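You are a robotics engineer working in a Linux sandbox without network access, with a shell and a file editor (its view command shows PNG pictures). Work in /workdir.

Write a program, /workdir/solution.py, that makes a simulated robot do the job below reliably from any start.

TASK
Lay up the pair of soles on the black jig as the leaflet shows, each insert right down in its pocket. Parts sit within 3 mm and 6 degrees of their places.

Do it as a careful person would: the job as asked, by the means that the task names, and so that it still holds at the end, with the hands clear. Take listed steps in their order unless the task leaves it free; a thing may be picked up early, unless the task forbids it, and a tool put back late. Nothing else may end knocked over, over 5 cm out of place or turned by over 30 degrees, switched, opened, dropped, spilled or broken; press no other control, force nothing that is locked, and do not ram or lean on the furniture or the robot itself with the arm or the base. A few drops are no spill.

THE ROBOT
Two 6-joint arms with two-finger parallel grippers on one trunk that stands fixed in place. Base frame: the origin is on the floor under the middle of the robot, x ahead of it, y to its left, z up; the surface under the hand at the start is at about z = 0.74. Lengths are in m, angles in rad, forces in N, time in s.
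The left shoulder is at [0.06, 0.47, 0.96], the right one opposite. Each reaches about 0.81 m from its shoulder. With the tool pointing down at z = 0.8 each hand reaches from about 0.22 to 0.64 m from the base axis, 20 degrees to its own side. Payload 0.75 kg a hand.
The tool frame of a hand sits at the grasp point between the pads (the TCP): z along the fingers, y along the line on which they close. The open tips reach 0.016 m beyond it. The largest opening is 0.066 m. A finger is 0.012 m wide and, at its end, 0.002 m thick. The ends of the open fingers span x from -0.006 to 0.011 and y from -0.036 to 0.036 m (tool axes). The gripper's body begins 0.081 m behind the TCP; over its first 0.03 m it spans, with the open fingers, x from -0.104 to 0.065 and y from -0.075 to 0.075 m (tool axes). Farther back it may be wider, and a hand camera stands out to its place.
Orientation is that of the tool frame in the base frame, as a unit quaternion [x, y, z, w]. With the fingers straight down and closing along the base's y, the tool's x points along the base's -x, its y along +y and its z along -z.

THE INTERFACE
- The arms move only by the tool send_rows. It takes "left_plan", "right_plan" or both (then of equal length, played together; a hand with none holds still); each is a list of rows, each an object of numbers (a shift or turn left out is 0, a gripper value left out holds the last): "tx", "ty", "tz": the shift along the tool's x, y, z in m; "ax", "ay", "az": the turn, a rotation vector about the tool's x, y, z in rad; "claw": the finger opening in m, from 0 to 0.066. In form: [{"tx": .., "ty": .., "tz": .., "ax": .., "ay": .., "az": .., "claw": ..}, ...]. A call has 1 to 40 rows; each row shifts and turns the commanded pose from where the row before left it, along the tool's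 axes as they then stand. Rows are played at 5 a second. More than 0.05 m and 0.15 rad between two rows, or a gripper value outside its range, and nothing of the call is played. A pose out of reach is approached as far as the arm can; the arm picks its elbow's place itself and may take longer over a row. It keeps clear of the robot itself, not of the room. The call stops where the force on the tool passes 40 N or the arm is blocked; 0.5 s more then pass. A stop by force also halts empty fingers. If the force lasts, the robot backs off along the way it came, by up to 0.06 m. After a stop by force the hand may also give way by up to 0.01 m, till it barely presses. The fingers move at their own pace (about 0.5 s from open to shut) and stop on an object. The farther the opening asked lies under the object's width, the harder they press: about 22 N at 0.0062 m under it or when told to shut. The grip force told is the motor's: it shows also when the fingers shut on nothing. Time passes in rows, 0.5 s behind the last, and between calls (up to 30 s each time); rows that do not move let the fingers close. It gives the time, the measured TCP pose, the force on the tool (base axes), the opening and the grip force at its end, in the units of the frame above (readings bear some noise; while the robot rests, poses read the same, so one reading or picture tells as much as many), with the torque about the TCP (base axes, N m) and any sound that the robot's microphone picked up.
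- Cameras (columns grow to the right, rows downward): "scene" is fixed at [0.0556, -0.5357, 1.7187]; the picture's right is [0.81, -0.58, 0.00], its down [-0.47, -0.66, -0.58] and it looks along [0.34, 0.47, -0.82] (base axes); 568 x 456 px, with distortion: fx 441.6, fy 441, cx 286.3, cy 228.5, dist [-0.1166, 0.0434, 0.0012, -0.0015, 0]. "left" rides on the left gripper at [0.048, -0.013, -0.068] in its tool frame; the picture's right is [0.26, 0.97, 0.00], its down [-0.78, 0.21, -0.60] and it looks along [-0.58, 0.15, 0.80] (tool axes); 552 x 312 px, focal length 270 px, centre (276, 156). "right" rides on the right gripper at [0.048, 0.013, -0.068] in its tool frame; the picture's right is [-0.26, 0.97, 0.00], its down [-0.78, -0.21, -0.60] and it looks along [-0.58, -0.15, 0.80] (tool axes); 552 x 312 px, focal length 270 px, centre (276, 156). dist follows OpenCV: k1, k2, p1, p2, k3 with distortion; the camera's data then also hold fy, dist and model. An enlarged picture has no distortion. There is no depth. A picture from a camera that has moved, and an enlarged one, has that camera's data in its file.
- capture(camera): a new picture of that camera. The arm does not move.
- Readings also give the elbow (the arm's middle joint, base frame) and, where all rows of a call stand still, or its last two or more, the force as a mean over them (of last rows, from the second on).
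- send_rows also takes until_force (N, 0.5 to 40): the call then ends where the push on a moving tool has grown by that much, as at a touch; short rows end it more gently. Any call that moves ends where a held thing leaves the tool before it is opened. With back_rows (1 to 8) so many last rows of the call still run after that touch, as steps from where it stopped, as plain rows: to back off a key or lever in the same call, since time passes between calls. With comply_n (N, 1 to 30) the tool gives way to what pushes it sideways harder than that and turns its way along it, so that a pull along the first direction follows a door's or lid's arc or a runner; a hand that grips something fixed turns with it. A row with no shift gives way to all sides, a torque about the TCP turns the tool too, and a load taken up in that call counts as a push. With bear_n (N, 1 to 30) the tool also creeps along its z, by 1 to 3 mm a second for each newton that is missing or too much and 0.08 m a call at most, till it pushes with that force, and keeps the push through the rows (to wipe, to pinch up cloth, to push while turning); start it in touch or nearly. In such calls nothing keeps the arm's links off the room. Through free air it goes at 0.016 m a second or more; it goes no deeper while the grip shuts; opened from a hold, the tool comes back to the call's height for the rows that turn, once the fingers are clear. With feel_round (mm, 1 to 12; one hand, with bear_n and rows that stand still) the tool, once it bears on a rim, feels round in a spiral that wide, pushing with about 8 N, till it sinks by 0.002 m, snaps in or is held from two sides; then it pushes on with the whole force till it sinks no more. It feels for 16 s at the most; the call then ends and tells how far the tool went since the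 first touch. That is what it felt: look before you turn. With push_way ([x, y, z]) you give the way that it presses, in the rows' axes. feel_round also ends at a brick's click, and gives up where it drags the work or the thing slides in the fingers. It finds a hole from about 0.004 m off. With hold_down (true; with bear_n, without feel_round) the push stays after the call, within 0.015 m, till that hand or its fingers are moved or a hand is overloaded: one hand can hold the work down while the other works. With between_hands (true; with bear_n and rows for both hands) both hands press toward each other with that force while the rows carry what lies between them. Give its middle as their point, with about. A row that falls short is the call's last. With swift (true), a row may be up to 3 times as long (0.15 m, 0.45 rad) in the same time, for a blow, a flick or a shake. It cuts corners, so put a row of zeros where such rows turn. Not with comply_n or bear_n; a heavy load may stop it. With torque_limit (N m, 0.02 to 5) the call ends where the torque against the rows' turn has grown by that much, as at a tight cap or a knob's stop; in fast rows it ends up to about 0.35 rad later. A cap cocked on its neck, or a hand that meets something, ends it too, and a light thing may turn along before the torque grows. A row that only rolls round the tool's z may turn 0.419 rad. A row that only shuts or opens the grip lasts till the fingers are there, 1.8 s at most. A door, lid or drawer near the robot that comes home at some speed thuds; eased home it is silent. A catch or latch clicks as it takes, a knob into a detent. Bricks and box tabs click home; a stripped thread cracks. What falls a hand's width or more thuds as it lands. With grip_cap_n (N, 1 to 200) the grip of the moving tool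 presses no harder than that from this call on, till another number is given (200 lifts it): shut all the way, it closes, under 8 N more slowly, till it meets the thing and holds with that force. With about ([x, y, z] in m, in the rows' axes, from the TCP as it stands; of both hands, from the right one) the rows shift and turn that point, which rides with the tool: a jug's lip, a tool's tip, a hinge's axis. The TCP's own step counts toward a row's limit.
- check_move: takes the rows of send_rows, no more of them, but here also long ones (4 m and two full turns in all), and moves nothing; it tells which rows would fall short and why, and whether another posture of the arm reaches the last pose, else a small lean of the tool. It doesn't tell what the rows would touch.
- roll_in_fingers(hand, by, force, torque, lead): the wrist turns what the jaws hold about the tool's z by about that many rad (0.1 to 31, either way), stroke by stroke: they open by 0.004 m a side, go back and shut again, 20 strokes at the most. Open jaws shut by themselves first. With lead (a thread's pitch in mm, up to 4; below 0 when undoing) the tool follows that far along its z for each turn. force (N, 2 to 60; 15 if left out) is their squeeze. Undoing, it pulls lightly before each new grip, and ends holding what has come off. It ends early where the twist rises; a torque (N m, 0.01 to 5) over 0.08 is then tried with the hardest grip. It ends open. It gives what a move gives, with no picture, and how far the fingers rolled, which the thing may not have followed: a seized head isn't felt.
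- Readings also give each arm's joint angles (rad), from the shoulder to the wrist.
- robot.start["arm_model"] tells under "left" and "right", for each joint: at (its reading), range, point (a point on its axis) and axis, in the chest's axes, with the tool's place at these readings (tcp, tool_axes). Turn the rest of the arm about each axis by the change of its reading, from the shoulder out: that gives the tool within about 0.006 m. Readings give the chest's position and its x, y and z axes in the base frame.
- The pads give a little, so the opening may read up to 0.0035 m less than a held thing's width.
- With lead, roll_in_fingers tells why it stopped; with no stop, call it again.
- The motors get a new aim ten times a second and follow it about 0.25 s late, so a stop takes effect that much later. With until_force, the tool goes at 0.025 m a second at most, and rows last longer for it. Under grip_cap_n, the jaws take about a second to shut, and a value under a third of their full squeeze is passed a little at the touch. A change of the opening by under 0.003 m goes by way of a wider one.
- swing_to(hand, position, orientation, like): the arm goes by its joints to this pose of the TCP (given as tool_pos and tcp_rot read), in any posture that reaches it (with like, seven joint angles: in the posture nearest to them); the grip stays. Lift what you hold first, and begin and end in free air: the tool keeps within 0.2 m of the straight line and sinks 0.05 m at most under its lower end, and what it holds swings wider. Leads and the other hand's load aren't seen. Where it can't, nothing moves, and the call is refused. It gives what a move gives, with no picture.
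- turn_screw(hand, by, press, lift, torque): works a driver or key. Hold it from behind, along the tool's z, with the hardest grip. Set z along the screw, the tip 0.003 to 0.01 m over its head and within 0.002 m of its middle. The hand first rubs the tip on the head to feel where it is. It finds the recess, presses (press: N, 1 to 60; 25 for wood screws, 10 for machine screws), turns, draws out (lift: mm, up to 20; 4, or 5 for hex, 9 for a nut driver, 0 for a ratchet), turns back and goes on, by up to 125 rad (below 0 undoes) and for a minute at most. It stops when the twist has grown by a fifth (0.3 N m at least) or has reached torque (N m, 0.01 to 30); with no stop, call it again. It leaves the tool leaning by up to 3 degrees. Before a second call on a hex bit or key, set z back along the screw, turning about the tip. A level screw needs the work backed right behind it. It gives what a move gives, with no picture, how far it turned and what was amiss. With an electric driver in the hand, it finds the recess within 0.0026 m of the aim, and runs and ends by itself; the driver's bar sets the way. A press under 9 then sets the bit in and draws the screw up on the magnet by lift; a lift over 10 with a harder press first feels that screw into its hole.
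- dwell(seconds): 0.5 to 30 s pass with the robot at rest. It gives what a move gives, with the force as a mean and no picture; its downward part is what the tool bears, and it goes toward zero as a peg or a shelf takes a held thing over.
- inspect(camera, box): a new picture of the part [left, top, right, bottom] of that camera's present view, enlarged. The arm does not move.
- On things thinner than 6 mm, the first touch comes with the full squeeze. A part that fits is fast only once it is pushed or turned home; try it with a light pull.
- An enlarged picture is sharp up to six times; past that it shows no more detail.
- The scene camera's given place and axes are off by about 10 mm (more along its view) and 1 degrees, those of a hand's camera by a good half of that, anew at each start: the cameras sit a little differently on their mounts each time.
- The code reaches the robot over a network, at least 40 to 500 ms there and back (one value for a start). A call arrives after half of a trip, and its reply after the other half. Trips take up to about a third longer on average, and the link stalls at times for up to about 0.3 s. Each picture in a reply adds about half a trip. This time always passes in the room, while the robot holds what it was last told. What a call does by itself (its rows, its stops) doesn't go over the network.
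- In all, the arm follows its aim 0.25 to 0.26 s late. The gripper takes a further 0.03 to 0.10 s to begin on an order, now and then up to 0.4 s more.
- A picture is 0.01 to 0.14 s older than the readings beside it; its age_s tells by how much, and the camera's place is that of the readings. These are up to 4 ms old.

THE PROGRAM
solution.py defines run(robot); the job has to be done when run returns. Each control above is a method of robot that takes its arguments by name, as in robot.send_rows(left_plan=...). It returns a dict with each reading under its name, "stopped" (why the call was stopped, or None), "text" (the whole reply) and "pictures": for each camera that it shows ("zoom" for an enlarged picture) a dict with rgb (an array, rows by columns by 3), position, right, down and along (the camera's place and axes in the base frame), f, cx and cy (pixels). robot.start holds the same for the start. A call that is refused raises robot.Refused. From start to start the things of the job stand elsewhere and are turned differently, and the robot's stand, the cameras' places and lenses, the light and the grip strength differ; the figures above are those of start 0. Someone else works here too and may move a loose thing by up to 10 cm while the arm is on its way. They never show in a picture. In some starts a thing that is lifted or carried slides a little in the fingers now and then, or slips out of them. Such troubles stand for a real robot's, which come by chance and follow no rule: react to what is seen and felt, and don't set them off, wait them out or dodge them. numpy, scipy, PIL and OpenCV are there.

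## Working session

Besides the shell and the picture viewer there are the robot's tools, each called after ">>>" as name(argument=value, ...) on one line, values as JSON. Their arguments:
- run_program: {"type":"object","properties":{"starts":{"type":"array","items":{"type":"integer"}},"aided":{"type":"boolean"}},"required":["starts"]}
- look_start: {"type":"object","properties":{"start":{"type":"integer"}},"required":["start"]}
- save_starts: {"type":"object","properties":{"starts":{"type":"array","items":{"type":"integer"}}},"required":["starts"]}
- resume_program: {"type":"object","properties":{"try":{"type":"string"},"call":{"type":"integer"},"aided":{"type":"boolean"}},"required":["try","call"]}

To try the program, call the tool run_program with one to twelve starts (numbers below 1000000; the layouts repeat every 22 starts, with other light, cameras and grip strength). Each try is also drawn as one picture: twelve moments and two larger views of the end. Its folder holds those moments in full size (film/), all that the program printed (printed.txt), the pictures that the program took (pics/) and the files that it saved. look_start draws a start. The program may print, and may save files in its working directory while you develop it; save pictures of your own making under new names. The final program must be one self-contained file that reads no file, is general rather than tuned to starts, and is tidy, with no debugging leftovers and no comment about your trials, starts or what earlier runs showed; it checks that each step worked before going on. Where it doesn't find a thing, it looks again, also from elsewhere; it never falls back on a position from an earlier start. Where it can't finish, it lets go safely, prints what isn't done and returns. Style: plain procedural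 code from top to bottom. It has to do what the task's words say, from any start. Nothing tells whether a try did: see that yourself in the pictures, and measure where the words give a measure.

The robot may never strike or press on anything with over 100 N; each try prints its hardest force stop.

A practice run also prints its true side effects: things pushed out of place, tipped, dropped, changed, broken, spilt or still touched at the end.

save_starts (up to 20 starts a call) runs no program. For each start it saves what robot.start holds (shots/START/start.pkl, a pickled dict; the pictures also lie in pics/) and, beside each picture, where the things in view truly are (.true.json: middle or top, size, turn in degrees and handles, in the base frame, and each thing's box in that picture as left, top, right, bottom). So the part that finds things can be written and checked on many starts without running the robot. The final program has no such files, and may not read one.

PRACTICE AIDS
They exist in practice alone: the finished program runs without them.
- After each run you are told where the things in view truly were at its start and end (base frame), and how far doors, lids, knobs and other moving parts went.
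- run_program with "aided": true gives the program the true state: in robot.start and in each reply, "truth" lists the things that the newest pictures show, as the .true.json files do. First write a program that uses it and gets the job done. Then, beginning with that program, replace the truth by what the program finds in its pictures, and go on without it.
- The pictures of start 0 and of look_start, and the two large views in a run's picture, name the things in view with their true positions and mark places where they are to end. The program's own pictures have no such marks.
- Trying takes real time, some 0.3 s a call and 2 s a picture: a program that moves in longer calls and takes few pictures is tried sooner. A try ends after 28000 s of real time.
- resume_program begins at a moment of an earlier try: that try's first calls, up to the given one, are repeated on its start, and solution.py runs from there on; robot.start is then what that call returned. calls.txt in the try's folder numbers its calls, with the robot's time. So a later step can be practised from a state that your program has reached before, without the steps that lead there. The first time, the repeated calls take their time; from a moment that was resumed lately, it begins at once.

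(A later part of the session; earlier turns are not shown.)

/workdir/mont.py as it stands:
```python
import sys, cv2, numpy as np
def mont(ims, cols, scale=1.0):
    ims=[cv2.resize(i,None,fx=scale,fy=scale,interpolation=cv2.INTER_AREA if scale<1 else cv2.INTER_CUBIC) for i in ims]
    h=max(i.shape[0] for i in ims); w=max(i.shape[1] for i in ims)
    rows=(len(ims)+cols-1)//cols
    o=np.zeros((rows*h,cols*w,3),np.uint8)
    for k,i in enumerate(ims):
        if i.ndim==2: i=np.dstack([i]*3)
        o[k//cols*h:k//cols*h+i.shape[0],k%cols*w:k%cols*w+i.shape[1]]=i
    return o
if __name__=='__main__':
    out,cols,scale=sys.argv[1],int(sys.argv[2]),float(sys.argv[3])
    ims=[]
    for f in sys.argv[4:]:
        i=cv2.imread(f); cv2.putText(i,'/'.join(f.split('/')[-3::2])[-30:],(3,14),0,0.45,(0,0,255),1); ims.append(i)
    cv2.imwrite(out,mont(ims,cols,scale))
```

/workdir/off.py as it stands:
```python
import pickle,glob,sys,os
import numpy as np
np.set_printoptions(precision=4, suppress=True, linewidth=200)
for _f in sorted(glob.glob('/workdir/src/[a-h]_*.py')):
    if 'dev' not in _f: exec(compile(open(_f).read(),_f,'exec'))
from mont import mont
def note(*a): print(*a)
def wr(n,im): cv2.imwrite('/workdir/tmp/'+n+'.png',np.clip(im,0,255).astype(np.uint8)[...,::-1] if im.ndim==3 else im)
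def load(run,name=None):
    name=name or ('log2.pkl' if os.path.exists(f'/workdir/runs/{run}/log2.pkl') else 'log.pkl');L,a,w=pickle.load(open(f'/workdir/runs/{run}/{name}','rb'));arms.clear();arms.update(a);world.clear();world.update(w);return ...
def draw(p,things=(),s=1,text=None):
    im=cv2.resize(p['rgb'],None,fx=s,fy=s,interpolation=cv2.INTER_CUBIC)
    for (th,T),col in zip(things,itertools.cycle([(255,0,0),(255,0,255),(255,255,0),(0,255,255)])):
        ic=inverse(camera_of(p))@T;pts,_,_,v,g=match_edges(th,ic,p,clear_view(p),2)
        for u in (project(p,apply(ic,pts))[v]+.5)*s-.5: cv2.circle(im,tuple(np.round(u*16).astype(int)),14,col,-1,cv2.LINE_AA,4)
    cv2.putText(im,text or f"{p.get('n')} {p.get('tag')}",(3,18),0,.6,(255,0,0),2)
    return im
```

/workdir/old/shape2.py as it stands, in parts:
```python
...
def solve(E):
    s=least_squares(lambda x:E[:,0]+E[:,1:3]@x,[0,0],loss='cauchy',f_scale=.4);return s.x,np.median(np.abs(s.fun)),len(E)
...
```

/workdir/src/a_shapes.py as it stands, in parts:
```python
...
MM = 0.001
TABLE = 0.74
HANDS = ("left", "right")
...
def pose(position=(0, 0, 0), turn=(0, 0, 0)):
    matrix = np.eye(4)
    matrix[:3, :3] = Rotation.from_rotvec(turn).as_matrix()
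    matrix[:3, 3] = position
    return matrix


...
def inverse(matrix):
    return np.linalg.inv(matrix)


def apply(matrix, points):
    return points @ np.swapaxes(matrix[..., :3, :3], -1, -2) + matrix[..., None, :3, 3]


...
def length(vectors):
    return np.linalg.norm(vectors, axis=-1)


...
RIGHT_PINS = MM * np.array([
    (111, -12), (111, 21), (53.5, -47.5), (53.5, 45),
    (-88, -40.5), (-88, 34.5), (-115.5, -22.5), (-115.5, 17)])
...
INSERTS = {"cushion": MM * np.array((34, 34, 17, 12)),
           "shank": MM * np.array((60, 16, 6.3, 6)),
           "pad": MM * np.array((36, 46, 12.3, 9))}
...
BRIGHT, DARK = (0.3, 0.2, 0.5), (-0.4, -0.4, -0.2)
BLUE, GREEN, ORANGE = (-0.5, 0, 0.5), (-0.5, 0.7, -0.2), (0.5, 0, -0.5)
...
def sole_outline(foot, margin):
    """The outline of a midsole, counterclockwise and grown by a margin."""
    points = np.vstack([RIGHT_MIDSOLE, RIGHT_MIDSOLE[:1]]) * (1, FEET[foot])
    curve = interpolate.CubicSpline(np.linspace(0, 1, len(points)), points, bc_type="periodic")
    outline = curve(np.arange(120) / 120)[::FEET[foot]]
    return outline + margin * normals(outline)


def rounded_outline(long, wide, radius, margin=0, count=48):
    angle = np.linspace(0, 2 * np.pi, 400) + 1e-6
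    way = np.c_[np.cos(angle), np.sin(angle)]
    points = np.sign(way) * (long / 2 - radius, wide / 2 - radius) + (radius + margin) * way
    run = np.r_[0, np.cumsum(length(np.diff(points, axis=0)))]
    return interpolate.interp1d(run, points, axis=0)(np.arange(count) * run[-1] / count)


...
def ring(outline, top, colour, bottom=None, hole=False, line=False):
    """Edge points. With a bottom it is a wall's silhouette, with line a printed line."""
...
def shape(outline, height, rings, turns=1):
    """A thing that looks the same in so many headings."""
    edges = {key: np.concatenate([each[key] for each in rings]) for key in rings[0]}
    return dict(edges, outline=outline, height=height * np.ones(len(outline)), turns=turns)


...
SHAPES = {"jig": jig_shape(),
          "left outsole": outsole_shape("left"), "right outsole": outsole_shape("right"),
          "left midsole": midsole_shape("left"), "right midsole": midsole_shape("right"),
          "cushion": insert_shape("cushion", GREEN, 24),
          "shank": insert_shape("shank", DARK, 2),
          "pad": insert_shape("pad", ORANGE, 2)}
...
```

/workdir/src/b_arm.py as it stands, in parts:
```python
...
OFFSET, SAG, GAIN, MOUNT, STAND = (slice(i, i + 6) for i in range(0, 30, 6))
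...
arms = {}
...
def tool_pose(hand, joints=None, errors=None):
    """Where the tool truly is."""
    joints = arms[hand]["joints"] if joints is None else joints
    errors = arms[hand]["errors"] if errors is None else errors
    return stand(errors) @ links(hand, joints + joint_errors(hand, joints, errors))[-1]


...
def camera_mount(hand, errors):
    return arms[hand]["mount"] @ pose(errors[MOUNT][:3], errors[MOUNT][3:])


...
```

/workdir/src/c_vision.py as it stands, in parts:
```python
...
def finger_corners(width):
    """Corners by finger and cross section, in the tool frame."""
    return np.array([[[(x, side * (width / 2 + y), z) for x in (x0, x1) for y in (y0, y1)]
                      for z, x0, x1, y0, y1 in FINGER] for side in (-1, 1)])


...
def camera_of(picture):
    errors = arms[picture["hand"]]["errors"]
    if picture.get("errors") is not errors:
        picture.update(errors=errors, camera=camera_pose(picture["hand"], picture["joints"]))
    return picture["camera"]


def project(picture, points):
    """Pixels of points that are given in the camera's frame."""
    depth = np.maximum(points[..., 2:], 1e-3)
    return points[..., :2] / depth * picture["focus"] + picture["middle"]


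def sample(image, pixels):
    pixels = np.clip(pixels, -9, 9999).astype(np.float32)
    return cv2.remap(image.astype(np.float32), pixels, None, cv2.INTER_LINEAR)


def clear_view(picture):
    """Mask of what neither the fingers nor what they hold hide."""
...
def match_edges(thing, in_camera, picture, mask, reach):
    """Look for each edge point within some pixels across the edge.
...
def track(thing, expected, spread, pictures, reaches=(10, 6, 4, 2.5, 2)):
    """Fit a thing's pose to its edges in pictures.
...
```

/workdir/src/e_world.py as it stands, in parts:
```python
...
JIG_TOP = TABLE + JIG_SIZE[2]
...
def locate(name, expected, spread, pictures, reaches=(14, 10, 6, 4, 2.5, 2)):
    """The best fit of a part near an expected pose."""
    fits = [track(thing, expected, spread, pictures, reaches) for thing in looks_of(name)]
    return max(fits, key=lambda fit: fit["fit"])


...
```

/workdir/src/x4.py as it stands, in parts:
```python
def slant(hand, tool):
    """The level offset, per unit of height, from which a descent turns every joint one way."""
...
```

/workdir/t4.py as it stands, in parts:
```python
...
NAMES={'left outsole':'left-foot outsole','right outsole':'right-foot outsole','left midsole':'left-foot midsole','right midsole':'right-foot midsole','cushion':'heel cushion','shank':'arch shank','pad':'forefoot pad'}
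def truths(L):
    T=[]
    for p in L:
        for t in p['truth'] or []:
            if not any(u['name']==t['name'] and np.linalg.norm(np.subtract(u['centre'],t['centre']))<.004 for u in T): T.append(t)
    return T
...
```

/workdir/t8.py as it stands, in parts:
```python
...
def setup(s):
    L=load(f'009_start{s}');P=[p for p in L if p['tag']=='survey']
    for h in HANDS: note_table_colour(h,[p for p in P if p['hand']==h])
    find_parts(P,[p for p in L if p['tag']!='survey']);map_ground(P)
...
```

```bash
cd /workdir && python - <<'E'
import re,numpy as np
np.set_printoptions(formatter={'float':lambda x:f'{x:4.1f}'},linewidth=200)
R={0:[],1:[]}
for s in (0,4):
    for l in open(f'runs/016_start{s}/notes.txt'):
        if 'method' in l: cur=[];R[int(l.split()[-1])].append(cur)
        elif '[' in l and 'CALL' not in l and 'allowed' not in l: cur.append([float(v) for v in re.findall(r'-?\d+\.?\d*',l)][1:])
        else: print(l[:100])
for m in R:
    A=np.array(R[m]);print('method',m)
    for k in range(A.shape[1]): print(A[0,k,0],'xy',np.hypot(A[:,k,1],A[:,k,2]),'rot',np.linalg.norm(A[:,k,4:],axis=1).mean().round(1))
    for k in range(A.shape[1]): print(A[0,k,0],'z',A[:,k,3])
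E
```

```text
method 0
12.0 xy [ 2.2  3.1  2.9  3.7  3.1  2.5  2.9  2.3  3.5  2.9  2.6  3.0  4.0  3.9  3.2  3.4  2.1  4.2  3.8  2.9] rot 10.8
5.0 xy [ 1.7  1.5  0.4  1.0  0.6  0.5  2.4  0.5  0.6  0.8  1.6  1.4  0.7  1.8  0.6  1.0  0.7  1.9  0.4  1.4] rot 4.3
2.0 xy [ 1.3  0.9  0.5  0.7  1.1  1.0  2.1  1.3  0.4  1.3  0.9  1.4  0.4  1.6  1.0  1.6  0.5  0.7  1.2  1.3] rot 4.1
2.0 xy [ 0.2  0.8  0.8  0.6  0.8  1.2  1.3  0.1  0.4  2.1  3.1  0.6  0.6  1.0  0.7  2.0  0.9  1.0  0.4  1.3] rot 4.1
-2.0 xy [ 0.4  0.9  0.8  0.4  1.1  1.6  1.7  0.3  0.7  1.6  2.3  0.4  0.5  1.6  1.1  1.9  0.7  1.1  0.6  1.1] rot 4.3
-8.0 xy [ 0.8  0.8  1.1  0.8  0.9  1.5  2.0  1.2  0.8  1.4  1.6  0.4  1.4  1.7  0.8  1.7  1.2  1.2  0.4  1.2] rot 4.9
12.0 z [ 5.5  4.6  5.0  6.2  4.1  5.6  5.8  6.5  5.4  4.2  8.3  7.1  7.2  5.6  4.8  4.6  5.2  4.4  5.8  5.7]
5.0 z [ 1.0  2.0  1.2 -1.0  0.4 -0.1 -1.1 -2.4 -0.2 -1.0 -0.9 -0.1  0.1  0.5 -0.2  1.7  0.7  0.4 -0.0 -0.6]
2.0 z [-2.3 -1.1  0.5 -0.0 -0.3  0.3  1.3  1.7 -0.0 -0.7 -0.1 -3.3  0.0 -0.4  0.5  0.1 -0.4  1.6 -0.2  0.2]
2.0 z [-0.0 -2.0 -1.1 -1.0 -0.1 -1.3 -0.2  0.5 -0.9  1.2 -5.7  2.7 -1.0 -0.9  1.0 -0.9  0.3 -2.0  0.4 -0.2]
-2.0 z [ 1.8  0.7 -1.1 -0.1 -0.6 -1.0  0.2  0.5 -1.5  1.2 -2.2  1.9  0.5 -1.3  0.2 -1.0  0.3 -2.6  0.0 -0.3]
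-8.0 z [ 1.5  0.7  0.5 -0.7 -0.3 -1.5 -2.5 -2.5 -0.9  1.0 -0.1  2.8 -1.7 -0.6  0.2 -1.2  0.5 -2.3  0.4 -1.2]
method 1
40.0 xy [ 1.7  3.1  0.8  3.9  3.9  3.3  3.5  2.1  3.4  4.4  2.5  2.3  1.8  4.6  5.0  2.4  3.1  0.8  4.3  4.3] rot 10.2
26.0 xy [ 3.7  3.3  2.6  3.7  1.8  2.2  2.4  2.5  2.2  2.8  3.2  3.0  3.4  5.2  3.0  3.6  2.1  4.4  3.7  3.5] rot 9.5
14.0 xy [ 0.3  1.2  0.5  0.9  0.6  0.3  0.8  0.4  0.3  0.9  1.3  0.6  1.2  0.9  0.4  1.3  1.8  1.8  0.4  0.4] rot 4.5
7.0 xy [ 0.1  0.4  0.9  0.1  1.1  1.1  0.6  0.3  1.1  0.9  0.6  1.3  0.7  0.9  0.9  1.0  1.7  0.2  0.7  1.3] rot 4.7
2.0 xy [ 0.6  0.9  0.6  0.7  0.3  1.1  0.1  0.5  1.0  0.5  1.5  1.1  0.2  0.3  0.5  0.4  0.7  0.5  0.7  0.5] rot 4.5
-2.0 xy [ 0.4  0.7  0.4  0.9  0.4  0.6  2.2  0.4  0.4  0.6  0.5  1.1  0.4  0.7  0.7  0.5  0.9  0.7  0.6  1.0] rot 5.1
-8.0 xy [ 0.4  0.9  0.5  0.6  0.4  0.4  2.7  0.4  0.4  0.3  0.5  1.3  0.7  0.7  0.6  0.5  0.6  0.6  0.6  1.1] rot 4.8
40.0 z [ 2.5  0.2  2.0  5.3  3.5  5.3  2.7  4.8  4.3  3.9  4.5  4.8  2.0  5.8  1.9 -0.1  2.3  1.5  4.6  4.9]
26.0 z [ 6.4  5.3  4.3  5.6  4.6  5.6  5.5  5.3  4.7  3.3  7.4  3.4  7.5  5.3  5.3  4.8  4.9  5.5  4.8  3.7]
14.0 z [-0.8 -4.0  0.7 -0.7 -1.1 -0.6 -0.8  0.4  0.2  0.8 -1.2 -1.2  0.6 -0.0 -1.1 -0.6  1.0 -0.2 -0.4  1.9]
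7.0 z [-0.1  1.5  1.6  0.8  0.6 -0.1  0.5  0.4 -0.2 -0.3  0.7  3.4 -0.3  0.7  0.7  2.0  0.5  0.1  1.4 -0.7]
2.0 z [-0.9  2.6  0.1 -0.1  0.2  0.6  0.2 -0.7  0.3 -0.3 -0.3  2.1  0.3 -0.3 -0.7 -0.9 -0.9 -0.3 -0.3  0.2]
-2.0 z [-0.0  2.9  0.1 -0.9 -0.4  0.7 -3.6 -0.1 -0.9  0.5 -0.3  2.3 -0.6 -0.6 -2.0 -0.6 -0.2 -0.1 -0.6  0.0]
-8.0 z [ 0.1  3.2 -0.4 -1.2  0.3  0.2 -2.8 -0.5 -0.8  0.4  0.4  1.9 -1.5 -0.4 -1.2 -1.1 -0.5 -0.7 -0.3  0.3]
```

```bash
cd /workdir
cat > t9.py <<'E'
from off import *
L=load('013_start0')
ims=[]
for i in (81,82,89,90):
    p=L[i];h=p['hand'];ld=p['load'];arms[h]['load']=ld
    tool=tool_pose(h,p['joints']);ex=tool@inverse(ld['grip'])
    f=locate('cushion',ex,np.array((0.005, 0.005, 0.002, 0.03, 0.1, 0.1)),[p],(20,14,10,6,4,2.5,2))
    im=draw(p,[(SHAPES['cushion'],f['pose']),(SHAPES['cushion'],ex)],2)
    for c in project(p,apply(inverse(camera_mount(h,arms[h]['errors'])),finger_corners(p['width'])[:,0].reshape(-1,3))): cv2.circle(im,tuple(np.int32((c+.5)*2)),3,(255,255,0),-1)
    ims.append(im[100:560,200:900])
wr('a',mont(ims,2))
E
python t9.py
```

```text
(no output)
```

View /workdir/tmp/a.png

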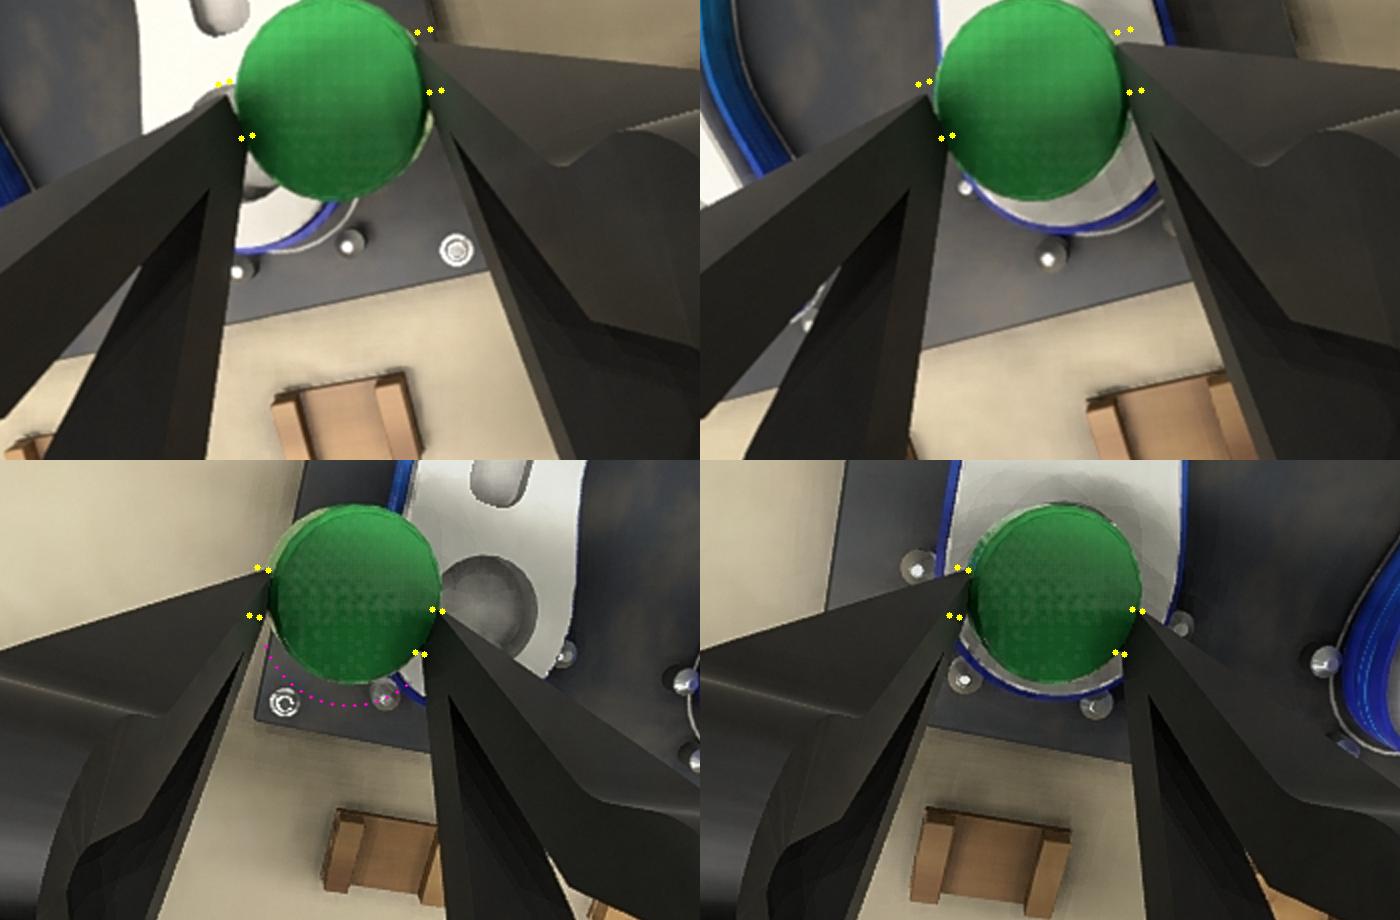

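```bash
cd /workdir && cat > t11.py <<'E'
from off import *
ims=[];R=[]
def edge(img,a,b,sign):
    # subpixel line near segment a-b; returns point, normal
    d=(b-a)/length(b-a);n=np.array((-d[1],d[0]))*sign
    pts=np.linspace(a,b,20);off=np.arange(-12,12.1,.5)
    pr=sample(img,pts[:,None]+off[:,None]*n)
    g=ndimage.gaussian_filter1d(pr,1.5,order=1);k=g[:,3:-3].argmax(1)+3;r=np.arange(20)
    s=off[k]+.25*(g[r,k-1]-g[r,k+1])/(g[r,k-1]-2*g[r,k]+g[r,k+1])
    P=pts+s[:,None]*n;vx,vy,x,y=cv2.fitLine(np.float32(P),cv2.DIST_HUBER,.3,.01,.01).ravel()
    return np.array((x,y)),np.array((-vy,vx)),P
for s in (0,1,2,3,5,8,9,10):
    L=load(f'009_start{s}')
    for h in HANDS:
        P=[p for p in L if p['hand']==h and p['tag']=='survey']
        img=np.percentile([p['rgb'].mean(2) for p in P],75,axis=0);p=P[0];w=np.median([q['width'] for q in P])
        M=camera_mount(h,arms[h]['errors']);ap=[];im=cv2.resize(np.dstack([img]*3),None,fx=2,fy=2)
        for side in (-1,1):
            f=lambda x,y,z:np.array((x*MM,side*(w/2+y*MM),z*MM))
            tip,out,inn=project(p,apply(inverse(M),np.array([f(9,1,15.5),f(25,17,-42),f(-1.5,0,15.5)])))
            do,di=[(v-tip)/length(v-tip) for v in (out,inn)]
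            l1=edge(img,tip+do*12,tip+do*50,-side);l2=edge(img,tip+di*12,tip+di*45,side)
            ap.append(np.linalg.solve([l1[1],l2[1]],[l1[1]@l1[0],l2[1]@l2[0]]))
            for u in np.vstack([l1[2],l2[2],ap[-1:]]): cv2.circle(im,tuple(np.int32((u+.5)*2)),2,(255,0,0),-1)
        def res(v): return (project(p,apply(inverse(M),np.array([v+(0,-w/2,0),v+(0,w/2,0)])))-ap).ravel()
        r=optimize.least_squares(res,(.009,0,.0155),x_scale=1e-3)
        print(s,h,round(w,4),round(p['focus'],1),(r.x*1000).round(2),r.fun.round(1),(arms[h]['errors'][MOUNT]*1000).round(1));ims.append(im[150:450,200:900]);R.append(r.x)
print(np.mean(R,0)*1000,np.std(R,0)*1000)
wr('a',mont(ims[:4],2))
E
python t11.py
```

```text
0 left 0.0658 270.5 [ 8.17  2.57 20.71] [-0.3  1.2  0.3 -1.3] [  0.9  -1.1 -11.5   4.2   1.9  -1. ]
0 right 0.0659 270.5 [ 8.16 -0.47 14.8 ] [-0.2 -0.7  0.2  0.7] [ 3.2  5.4  3.7 -8.7  0.9 -0.4]
1 left 0.0659 270.5 [ 7.04 -0.86 22.02] [-0.3  1.2  0.3 -1.3] [ 1.2 -3.3  1.1  3.  -3.1 -1.6]
1 right 0.0659 270.5 [ 7.75  0.89 20.99] [ 0.1  0.6 -0.1 -0.5] [-7.5 -1.1 -3.4  3.7  5.2  4.1]
2 left 0.066 270.5 [ 5.82  0.49 24.78] [-0.4  1.4  0.4 -1.6] [-8.6 -1.5 -8.3 -6.2 -4.4 -1.2]
2 right 0.066 270.5 [ 7.74  0.4  19.68] [-0.1 -0.6  0.1  0.5] [ 3.4 -1.5  7.2  0.2 -0.6 -0.5]
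3 left 0.0664 270.5 [ 7.25 -2.02 19.66] [ 0.1 -0.3 -0.1  0.3] [ -0.8  -6.3  -0.9 -12.8   2.4  -0.9]
3 right 0.0662 270.5 [ 6.67  0.95 22.89] [ 0.2  0.9 -0.2 -0.8] [6.  5.9 2.  7.7 2.2 3.3]
5 left 0.0661 270.5 [ 9.53  1.29 16.89] [-0.3  1.1  0.3 -1.2] [ -5.   -7.6   9.8 -10.8   1.9   0.1]
5 right 0.0662 270.5 [ 6.85 -0.1  19.49] [-0.3 -1.2  0.3  1.1] [-8.2 -2.3  0.9 -7.1  8.9  7.6]
8 left 0.066 270.5 [ 7.4  2.5 22.5] [-0.2  0.7  0.2 -0.8] [-0.4 -5.8 -3.2  1.  -5.6 -4.4]
8 right 0.0659 270.5 [ 8.2  -1.3  15.96] [-0.6 -2.3  0.5  2. ] [ 2.2 -5.3  2.3  0.8 14.1  9.5]
9 left 0.0659 270.5 [ 6.09 -1.26 22.86] [-0.1  0.4  0.1 -0.4] [ 3.6 -0.1 -2.6  1.  -8.1 -4.4]
9 right 0.066 270.5 [ 8.59 -1.01 20.8 ] [-0.4 -1.7  0.4  1.5] [0.9 5.3 4.4 0.4 9.1 5.8]
10 left 0.0659 270.5 [ 7.85 -0.96 19.21] [-0.2  0.6  0.2 -0.7] [-7.8  0.4  5.4 -9.9  1.4  3.2]
10 right 0.066 270.5 [ 8.25 -0.2  18.54] [-0.4 -1.8  0.4  1.6] [ 2.1 -4.5 -7.9  2.8 -4.9 -4.3]
[ 7.5832  0.0578 20.1122] [0.9207 1.2954 2.5971]
```

View /workdir/tmp/a.png

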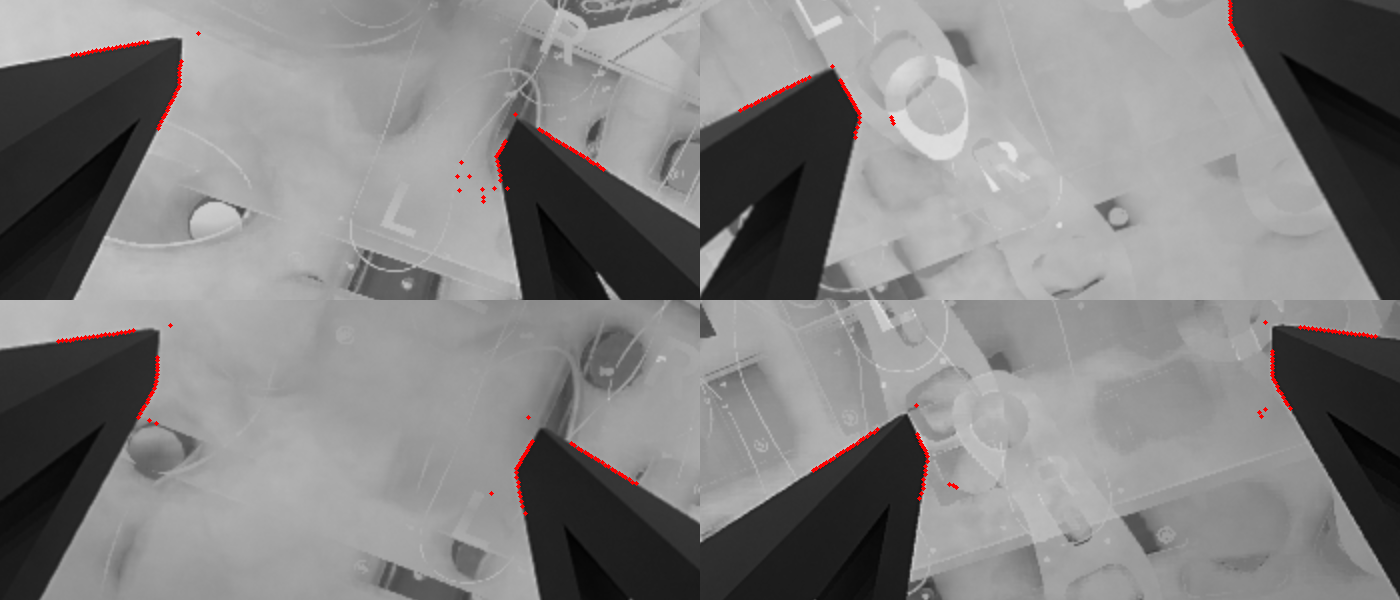

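```bash
cd /workdir && cat > t11.py <<'E'
from off import *
ims=[];S=[]
G0=np.array([25,17,9,2,9,-1.5,-15.5,3.5,15.5])
def segs(g,w):
    o=[]
    for side in (-1,1):
        f=lambda x,y,z:np.array((x*MM,side*(w/2+y*MM),z*MM))
        o+=[(f(g[2],g[3],g[8]),f(g[0],g[1],-42),.05,.3,-side),(f(g[4],0,g[8]),f(g[5],0,g[8]),.25,.75,side),(f(g[5],0,g[8]),f(g[6],g[7],-42),.06,.4,side)]
    return o
def pts_of(g,w): return np.vstack([a+np.linspace(u,v,12)[:,None]*(b-a) for a,b,u,v,s in segs(g,w)])
for s in (0,1,2,3,5,8,9,10):
    L=load(f'009_start{s}')
    for h in HANDS:
        P=[p for p in L if p['hand']==h and p['tag']=='survey']
        img=np.percentile([p['rgb'].mean(2) for p in P],75,axis=0);p=P[0];w=np.median([q['width'] for q in P])
        M=inverse(camera_mount(h,arms[h]['errors']));v=np.zeros(3);X=pts_of(G0,w)
        for reach in (10,6,3,2):
            px=project(p,apply(M,X+v));n=[]
            for k,sg in enumerate(segs(G0,w)):
                d=px[12*k+11]-px[12*k];d/=length(d);n+=[np.array((-d[1],d[0]))*sg[4]]*12
            n=np.array(n);off=np.arange(-reach-2,reach+2.1,.5)
            g=ndimage.gaussian_filter1d(np.log(sample(img,px[:,None]+off[:,None]*n[:,None])+60),1.5,order=1);k=g[:,3:-3].argmax(1)+3;r=np.arange(len(px))
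            Q=px+(off[k]+.25*np.clip((g[r,k-1]-g[r,k+1])/(g[r,k-1]-2*g[r,k]+g[r,k+1]),-1,1))[:,None]*n
            v=optimize.least_squares(lambda v:np.sum((project(p,apply(M,X+v))-Q)*n,1),v,x_scale=1e-3,loss='soft_l1').x
        S.append((p,M,w,Q,n,s,h));im=cv2.resize(np.dstack([img]*3),None,fx=2,fy=2)
        for u in Q: cv2.circle(im,tuple(np.int32((u+.5)*2)),2,(255,0,0),-1)
        ims.append(im[150:450,200:900])
def res(x):
    g=x[:9];o=[(g-G0)/10]
    for k,(p,M,w,Q,n,s,h) in enumerate(S):
        v=x[9+6*k:15+6*k];o+=[np.sum((project(p,apply(M@pose(v[:3]*MM,v[3:]*MM),pts_of(g,w)))-Q)*n,1),v[:3]/1.5,v[3:]/3]
    return np.concatenate(o)
r=optimize.least_squares(res,np.r_[G0,np.zeros(6*len(S))],loss='soft_l1',f_scale=1)
print(r.x[:9],np.median(np.abs(r.fun)));print(r.x[9:].reshape(-1,6).round(1));print(r.fun[9:].reshape(len(S),-1)[:,:72].reshape(8,2,72).mean(0).reshape(2,6,12).round(1))
wr('a',mont(ims[:4],2))
E
python t11.py
```

```text
[ 20.8208  25.2711   8.1887   2.4524  14.1338  -1.4137 -21.6456   5.514   15.7515] 0.10281799400347635
[[ 0.8  1.  -0.4  1.1 -0.1 -2.7]
 [-0.5 -0.3 -1.4  0.6  0.1 -2.1]
 [ 0.  -1.1  0.1 -1.6  0.1 10.7]
 [ 0.4  0.5  0.5 -1.6 -0.1  2.2]
 [-0.7 -0.8  1.4 -1.7 -0.   5.2]
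 [ 0.1  0.6 -0.4  0.8  0.4 -2.1]
 [-0.5 -1.7  0.5  1.1 -0.2 -2. ]
 [-0.   0.8  0.3 -1.7 -0.1  6.5]
 [ 1.   0.6 -1.   1.1  0.1 -2. ]
 [-0.8  0.2 -0.4  1.7 -0.2 -7.5]
 [ 0.3  1.3  0.9  1.8 -0.1 -5.7]
 [-0.5 -0.4 -1.4  2.  -0.1 -6.4]
 [-0.9 -1.3  1.  -1.6  0.1  5.4]
 [ 0.9  0.2  0.7  0.8  0.6 -5.4]
 [-0.2 -1.5  0.4  0.1 -0.  -0.6]
 [ 0.5  0.9 -1.5  1.7 -0.3 -2.8]]
[[[ 0.  -0.  -0.   0.  -0.   0.  -0.   0.1  0.  -0.   0.1 -0. ]
  [ 0.2  0.2  0.1  0.   0.  -0.  -0.1 -0.  -0.  -0.1 -0.2 -0.2]
  [ 0.   0.1  0.  -0.2 -0.2 -0.1 -0.1  0.   0.1  0.1  0.   0.1]
  [ 0.  -0.  -0.   0.  -0.   0.   0.   0.   0.1  0.   0.   0. ]
  [-0.  -0.  -0.1 -0.  -0.   0.   0.  -0.   0.1 -0.  -0.1 -0.1]
  [ 0.1  0.1 -0.4  0.1  0.  -0.  -0.1  0.1  0.1  0.   0.1 -0. ]]

 [[ 0.1  0.1  0.1  0.1  0.   0.1  0.1  0.1  0.1  0.1  0.1 -0. ]
  [-0.  -0.  -0.   0.   0.   0.  -0.   0.  -0.   0.1  0.   0.1]
  [-0.  -0.   0.   0.   0.1  0.1 -0.   0.  -0.   0.   0.   0. ]
  [-0.1 -0.1 -0.  -0.1 -0.1 -0.1 -0.1 -0.1 -0.  -0.  -0.  -0.1]
  [ 0.1  0.1  0.1  0.  -0.  -0.  -0.  -0.   0.  -0.  -0.  -0. ]
  [ 0.  -0.  -0.1  0.  -0.  -0.   0.  -0.  -0.  -0.1 -0.1 -0.1]]]
```

```bash
cd /workdir && cat > t12.py <<'E'
from off import *
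from t4 import NAMES,truths
LEV=np.array((.02,.02,1e-5,1e-5,1e-5,.3))
def mk(kind,col,m,top,dz):
    *size,h=INSERTS[kind];o=rounded_outline(*size,margin=m*MM)
    return shape(o,h,[ring(o,h-dz*MM,col,bottom=None if top else dz*MM)],2)
out={}
for s in (0,1,2,5,8):
    L=load(f'009_start{s}');T=truths(L)
    print(s,[round(p['width']*1000,1) for p in L[:8]])
    for t in T:
        for kind in ('shank','pad'):
            if t['name']!=NAMES[kind]: continue
            base=t['centre'][2]-t['size'][2]/2;jig=base>.747;base=JIG_TOP if jig else TABLE
            g=pose((*t['centre'][:2],base),(0,0,np.radians(t['yaw'])))
            P=[p for p in L if length(camera_of(p)[:3,3]-g[:3,3])<.36 and np.all(np.abs(project(p,apply(inverse(camera_of(p))@g,np.zeros((1,3))))[0]-(276,120))<(230,90))]
            for p in P:
                d=camera_of(p)[:3,3]-g[:3,3]
                col=BRIGHT if jig else DARK if kind=='shank' else ORANGE
                f=track(mk(kind,col,-.9 if jig else 0,jig,0 if jig else .8),g,LEV,[p],(10,6,4,4,4))
                if f['seen']<.9: continue
                th=mk(kind,col,-.9 if jig else 0,jig,0 if jig else .8)
                pts,px,ac,v,gd=match_edges(th,inverse(camera_of(p))@f['pose'],p,clear_view(p),3)
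                seen=apply(inverse(camera_of(p))@f['pose'],pts);r=np.sum((px-project(p,seen))*ac,axis=1)*seen[:,2]/p['focus']*1000
                ends=np.abs(th['out'][:,0])>.9;sides=np.abs(th['out'][:,1])>.9
                out.setdefault((kind,jig),[]).append((length(d),np.degrees(np.arccos(d[2]/length(d))),f['fit'],np.median(r[ends&gd]),np.median(r[sides&gd]),np.median(r[~sides&~ends&gd])))
for k,v in out.items():
    v=np.array(v);print(k,len(v),np.nanmedian(v,0),np.nanstd(v,0));print(v[np.argsort(v[:,0])[:8]].round(2))
E
python t12.py 2>&1 | grep -v Warn
```

```text
0 [65.8, 65.8, 65.8, 65.8, 65.8, 65.8, 65.8, 65.8]
1 [65.9, 65.9, 65.9, 65.9, 65.9, 65.9, 65.9, 65.9]
2 [66.0, 66.0, 66.0, 66.0, 66.0, 66.0, 66.0, 66.0]
5 [66.1, 66.1, 66.1, 66.1, 66.1, 66.1, 66.1, 66.1]
8 [66.0, 66.0, 66.0, 66.0, 66.0, 66.0, 66.0, 66.0]
('shank', True) 57 [ 0.2694 23.2342  0.9792  0.1609  0.2851  0.2015] [ 0.0334 12.5685  0.107   0.3407  0.3319  0.3175]
[[ 0.18 23.23  0.85 -0.04 -0.08 -0.19]
 [ 0.18 27.98  0.69  0.63  0.49  0.46]
 [ 0.2  38.97  0.46  0.17  0.77  0.83]
 [ 0.23 25.17  0.98 -0.17  0.05 -0.04]
 [ 0.24 26.67  1.   -0.01  0.22  0.21]
 [ 0.24  5.49  1.    0.42  0.09  0.4 ]
 [ 0.24  8.3   1.   -0.26 -0.01 -0.05]
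 [ 0.24  3.77  1.   -0.32 -0.15 -0.29]]
('pad', False) 8 [ 0.3326 12.0089  1.     -0.4855 -0.4437 -0.5383] [ 0.0079 11.1094  0.0276  0.2229  0.1241  0.2129]
[[ 0.31 40.42  0.92 -0.29 -0.63 -0.73]
 [ 0.32  3.26  1.   -0.2  -0.26 -0.21]
 [ 0.32  9.72  1.   -0.62 -0.48 -0.51]
 [ 0.33 14.3   1.   -0.55 -0.52 -0.56]
 [ 0.33  9.43  1.   -0.42 -0.33 -0.48]
 [ 0.33 16.22  1.   -0.89 -0.55 -0.83]
 [ 0.34  3.88  1.   -0.33 -0.3  -0.31]
 [ 0.34 19.52  1.   -0.74 -0.41 -0.83]]
('shank', False) 4 [ 0.3355 22.815   1.     -0.1704  0.1474 -0.15  ] [0.0153 7.8008 0.1173 0.3321 0.2476 0.2841]
[[ 0.31 40.47  0.73 -0.45  0.54 -0.43]
 [ 0.33 23.35  1.   -0.28  0.07 -0.18]
 [ 0.34 21.86  1.   -0.06 -0.14 -0.12]
 [ 0.35 22.28  1.    0.44  0.23  0.36]]
```

```bash
cd /workdir && python - <<'E'
from off import *
o=sole_outline('right',3.6*MM)
for p in RIGHT_PINS: print(p*1000, round(-cv2.pointPolygonTest(np.float32(o*1000),tuple(p*1000),True)-5,2))
E
ls start0 start0/pics shots/0/pics; python -c "
import json;d=json.load(open('/workdir/shots/0/pics/000_scene.true.json'));print(json.dumps(d)[:1500])"
```

```text
[111. -12.] -1.39
[111.  21.] -1.8
[ 53.5 -47.5] 1.42
[53.5 45. ] 0.15
[-88.  -40.5] 1.73
[-88.   34.5] 0.06
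[-115.5  -22.5] 1.97
[-115.5   17. ] 1.21
shots/0/pics:
000_left.json
000_left.png
000_left.true.json
000_right.json
000_right.png
000_right.true.json
000_scene.json
000_scene.png
000_scene.true.json

start0:
pics

start0/pics:
000_left.json
000_left.png
000_right.json
000_right.png
000_scene.json
000_scene.png
{"time_s": 0.0, "things": [{"name": "left-foot outsole", "centre": [0.561, 0.161, 0.749], "size": [0.228, 0.081, 0.019], "yaw": -1.0, "tilt": 0, "foot_top_z": [0.74, 0.759], "box": [298, 158, 322, 182]}, {"name": "left-foot midsole", "centre": [0.531, -0.276, 0.752], "size": [0.221, 0.074, 0.023], "yaw": -165.0, "tilt": 0, "foot_top_z": [0.74, 0.763], "box": [354, 256, 414, 326]}, {"name": "heel cushion", "centre": [0.321, 0.274, 0.746], "size": [0.034, 0.034, 0.012], "yaw": -67.0, "tilt": 0, "foot_top_z": [0.74, 0.752], "box": [191, 187, 203, 198]}, {"name": "arch shank", "centre": [0.49, -0.068, 0.755], "size": [0.06, 0.016, 0.006], "yaw": 89.0, "tilt": 0, "foot_top_z": [0.752, 0.758], "box": [313, 234, 327, 250]}, {"name": "forefoot pad", "centre": [0.372, -0.249, 0.744], "size": [0.036, 0.046, 0.009], "yaw": -166.0, "tilt": 0, "foot_top_z": [0.74, 0.749], "box": [317, 311, 338, 331]}, {"name": "right-foot outsole", "centre": [0.518, 0.391, 0.749], "size": [0.228, 0.081, 0.019], "yaw": -86.0, "tilt": 0, "foot_top_z": [0.74, 0.759], "box": [207, 117, 260, 162]}, {"name": "right-foot midsole", "centre": [0.571, -0.419, 0.752], "size": [0.221, 0.074, 0.023], "yaw": 7.0, "tilt": 0, "foot_top_z": [0.74, 0.763], "box": [404, 292, 469, 364]}, {"name": "heel cushion", "centre": [0.359, 0.118, 0.746], "size": [0.034, 0.034, 0.012], "yaw": 68.0, "tilt": 0, "foot_top_z": [0.74, 0.752], "box": [231, 215, 244, 228]}, {"name": "arch shank", "centre": [0.272, 0.129, 0.743], "size":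 [0.06
```

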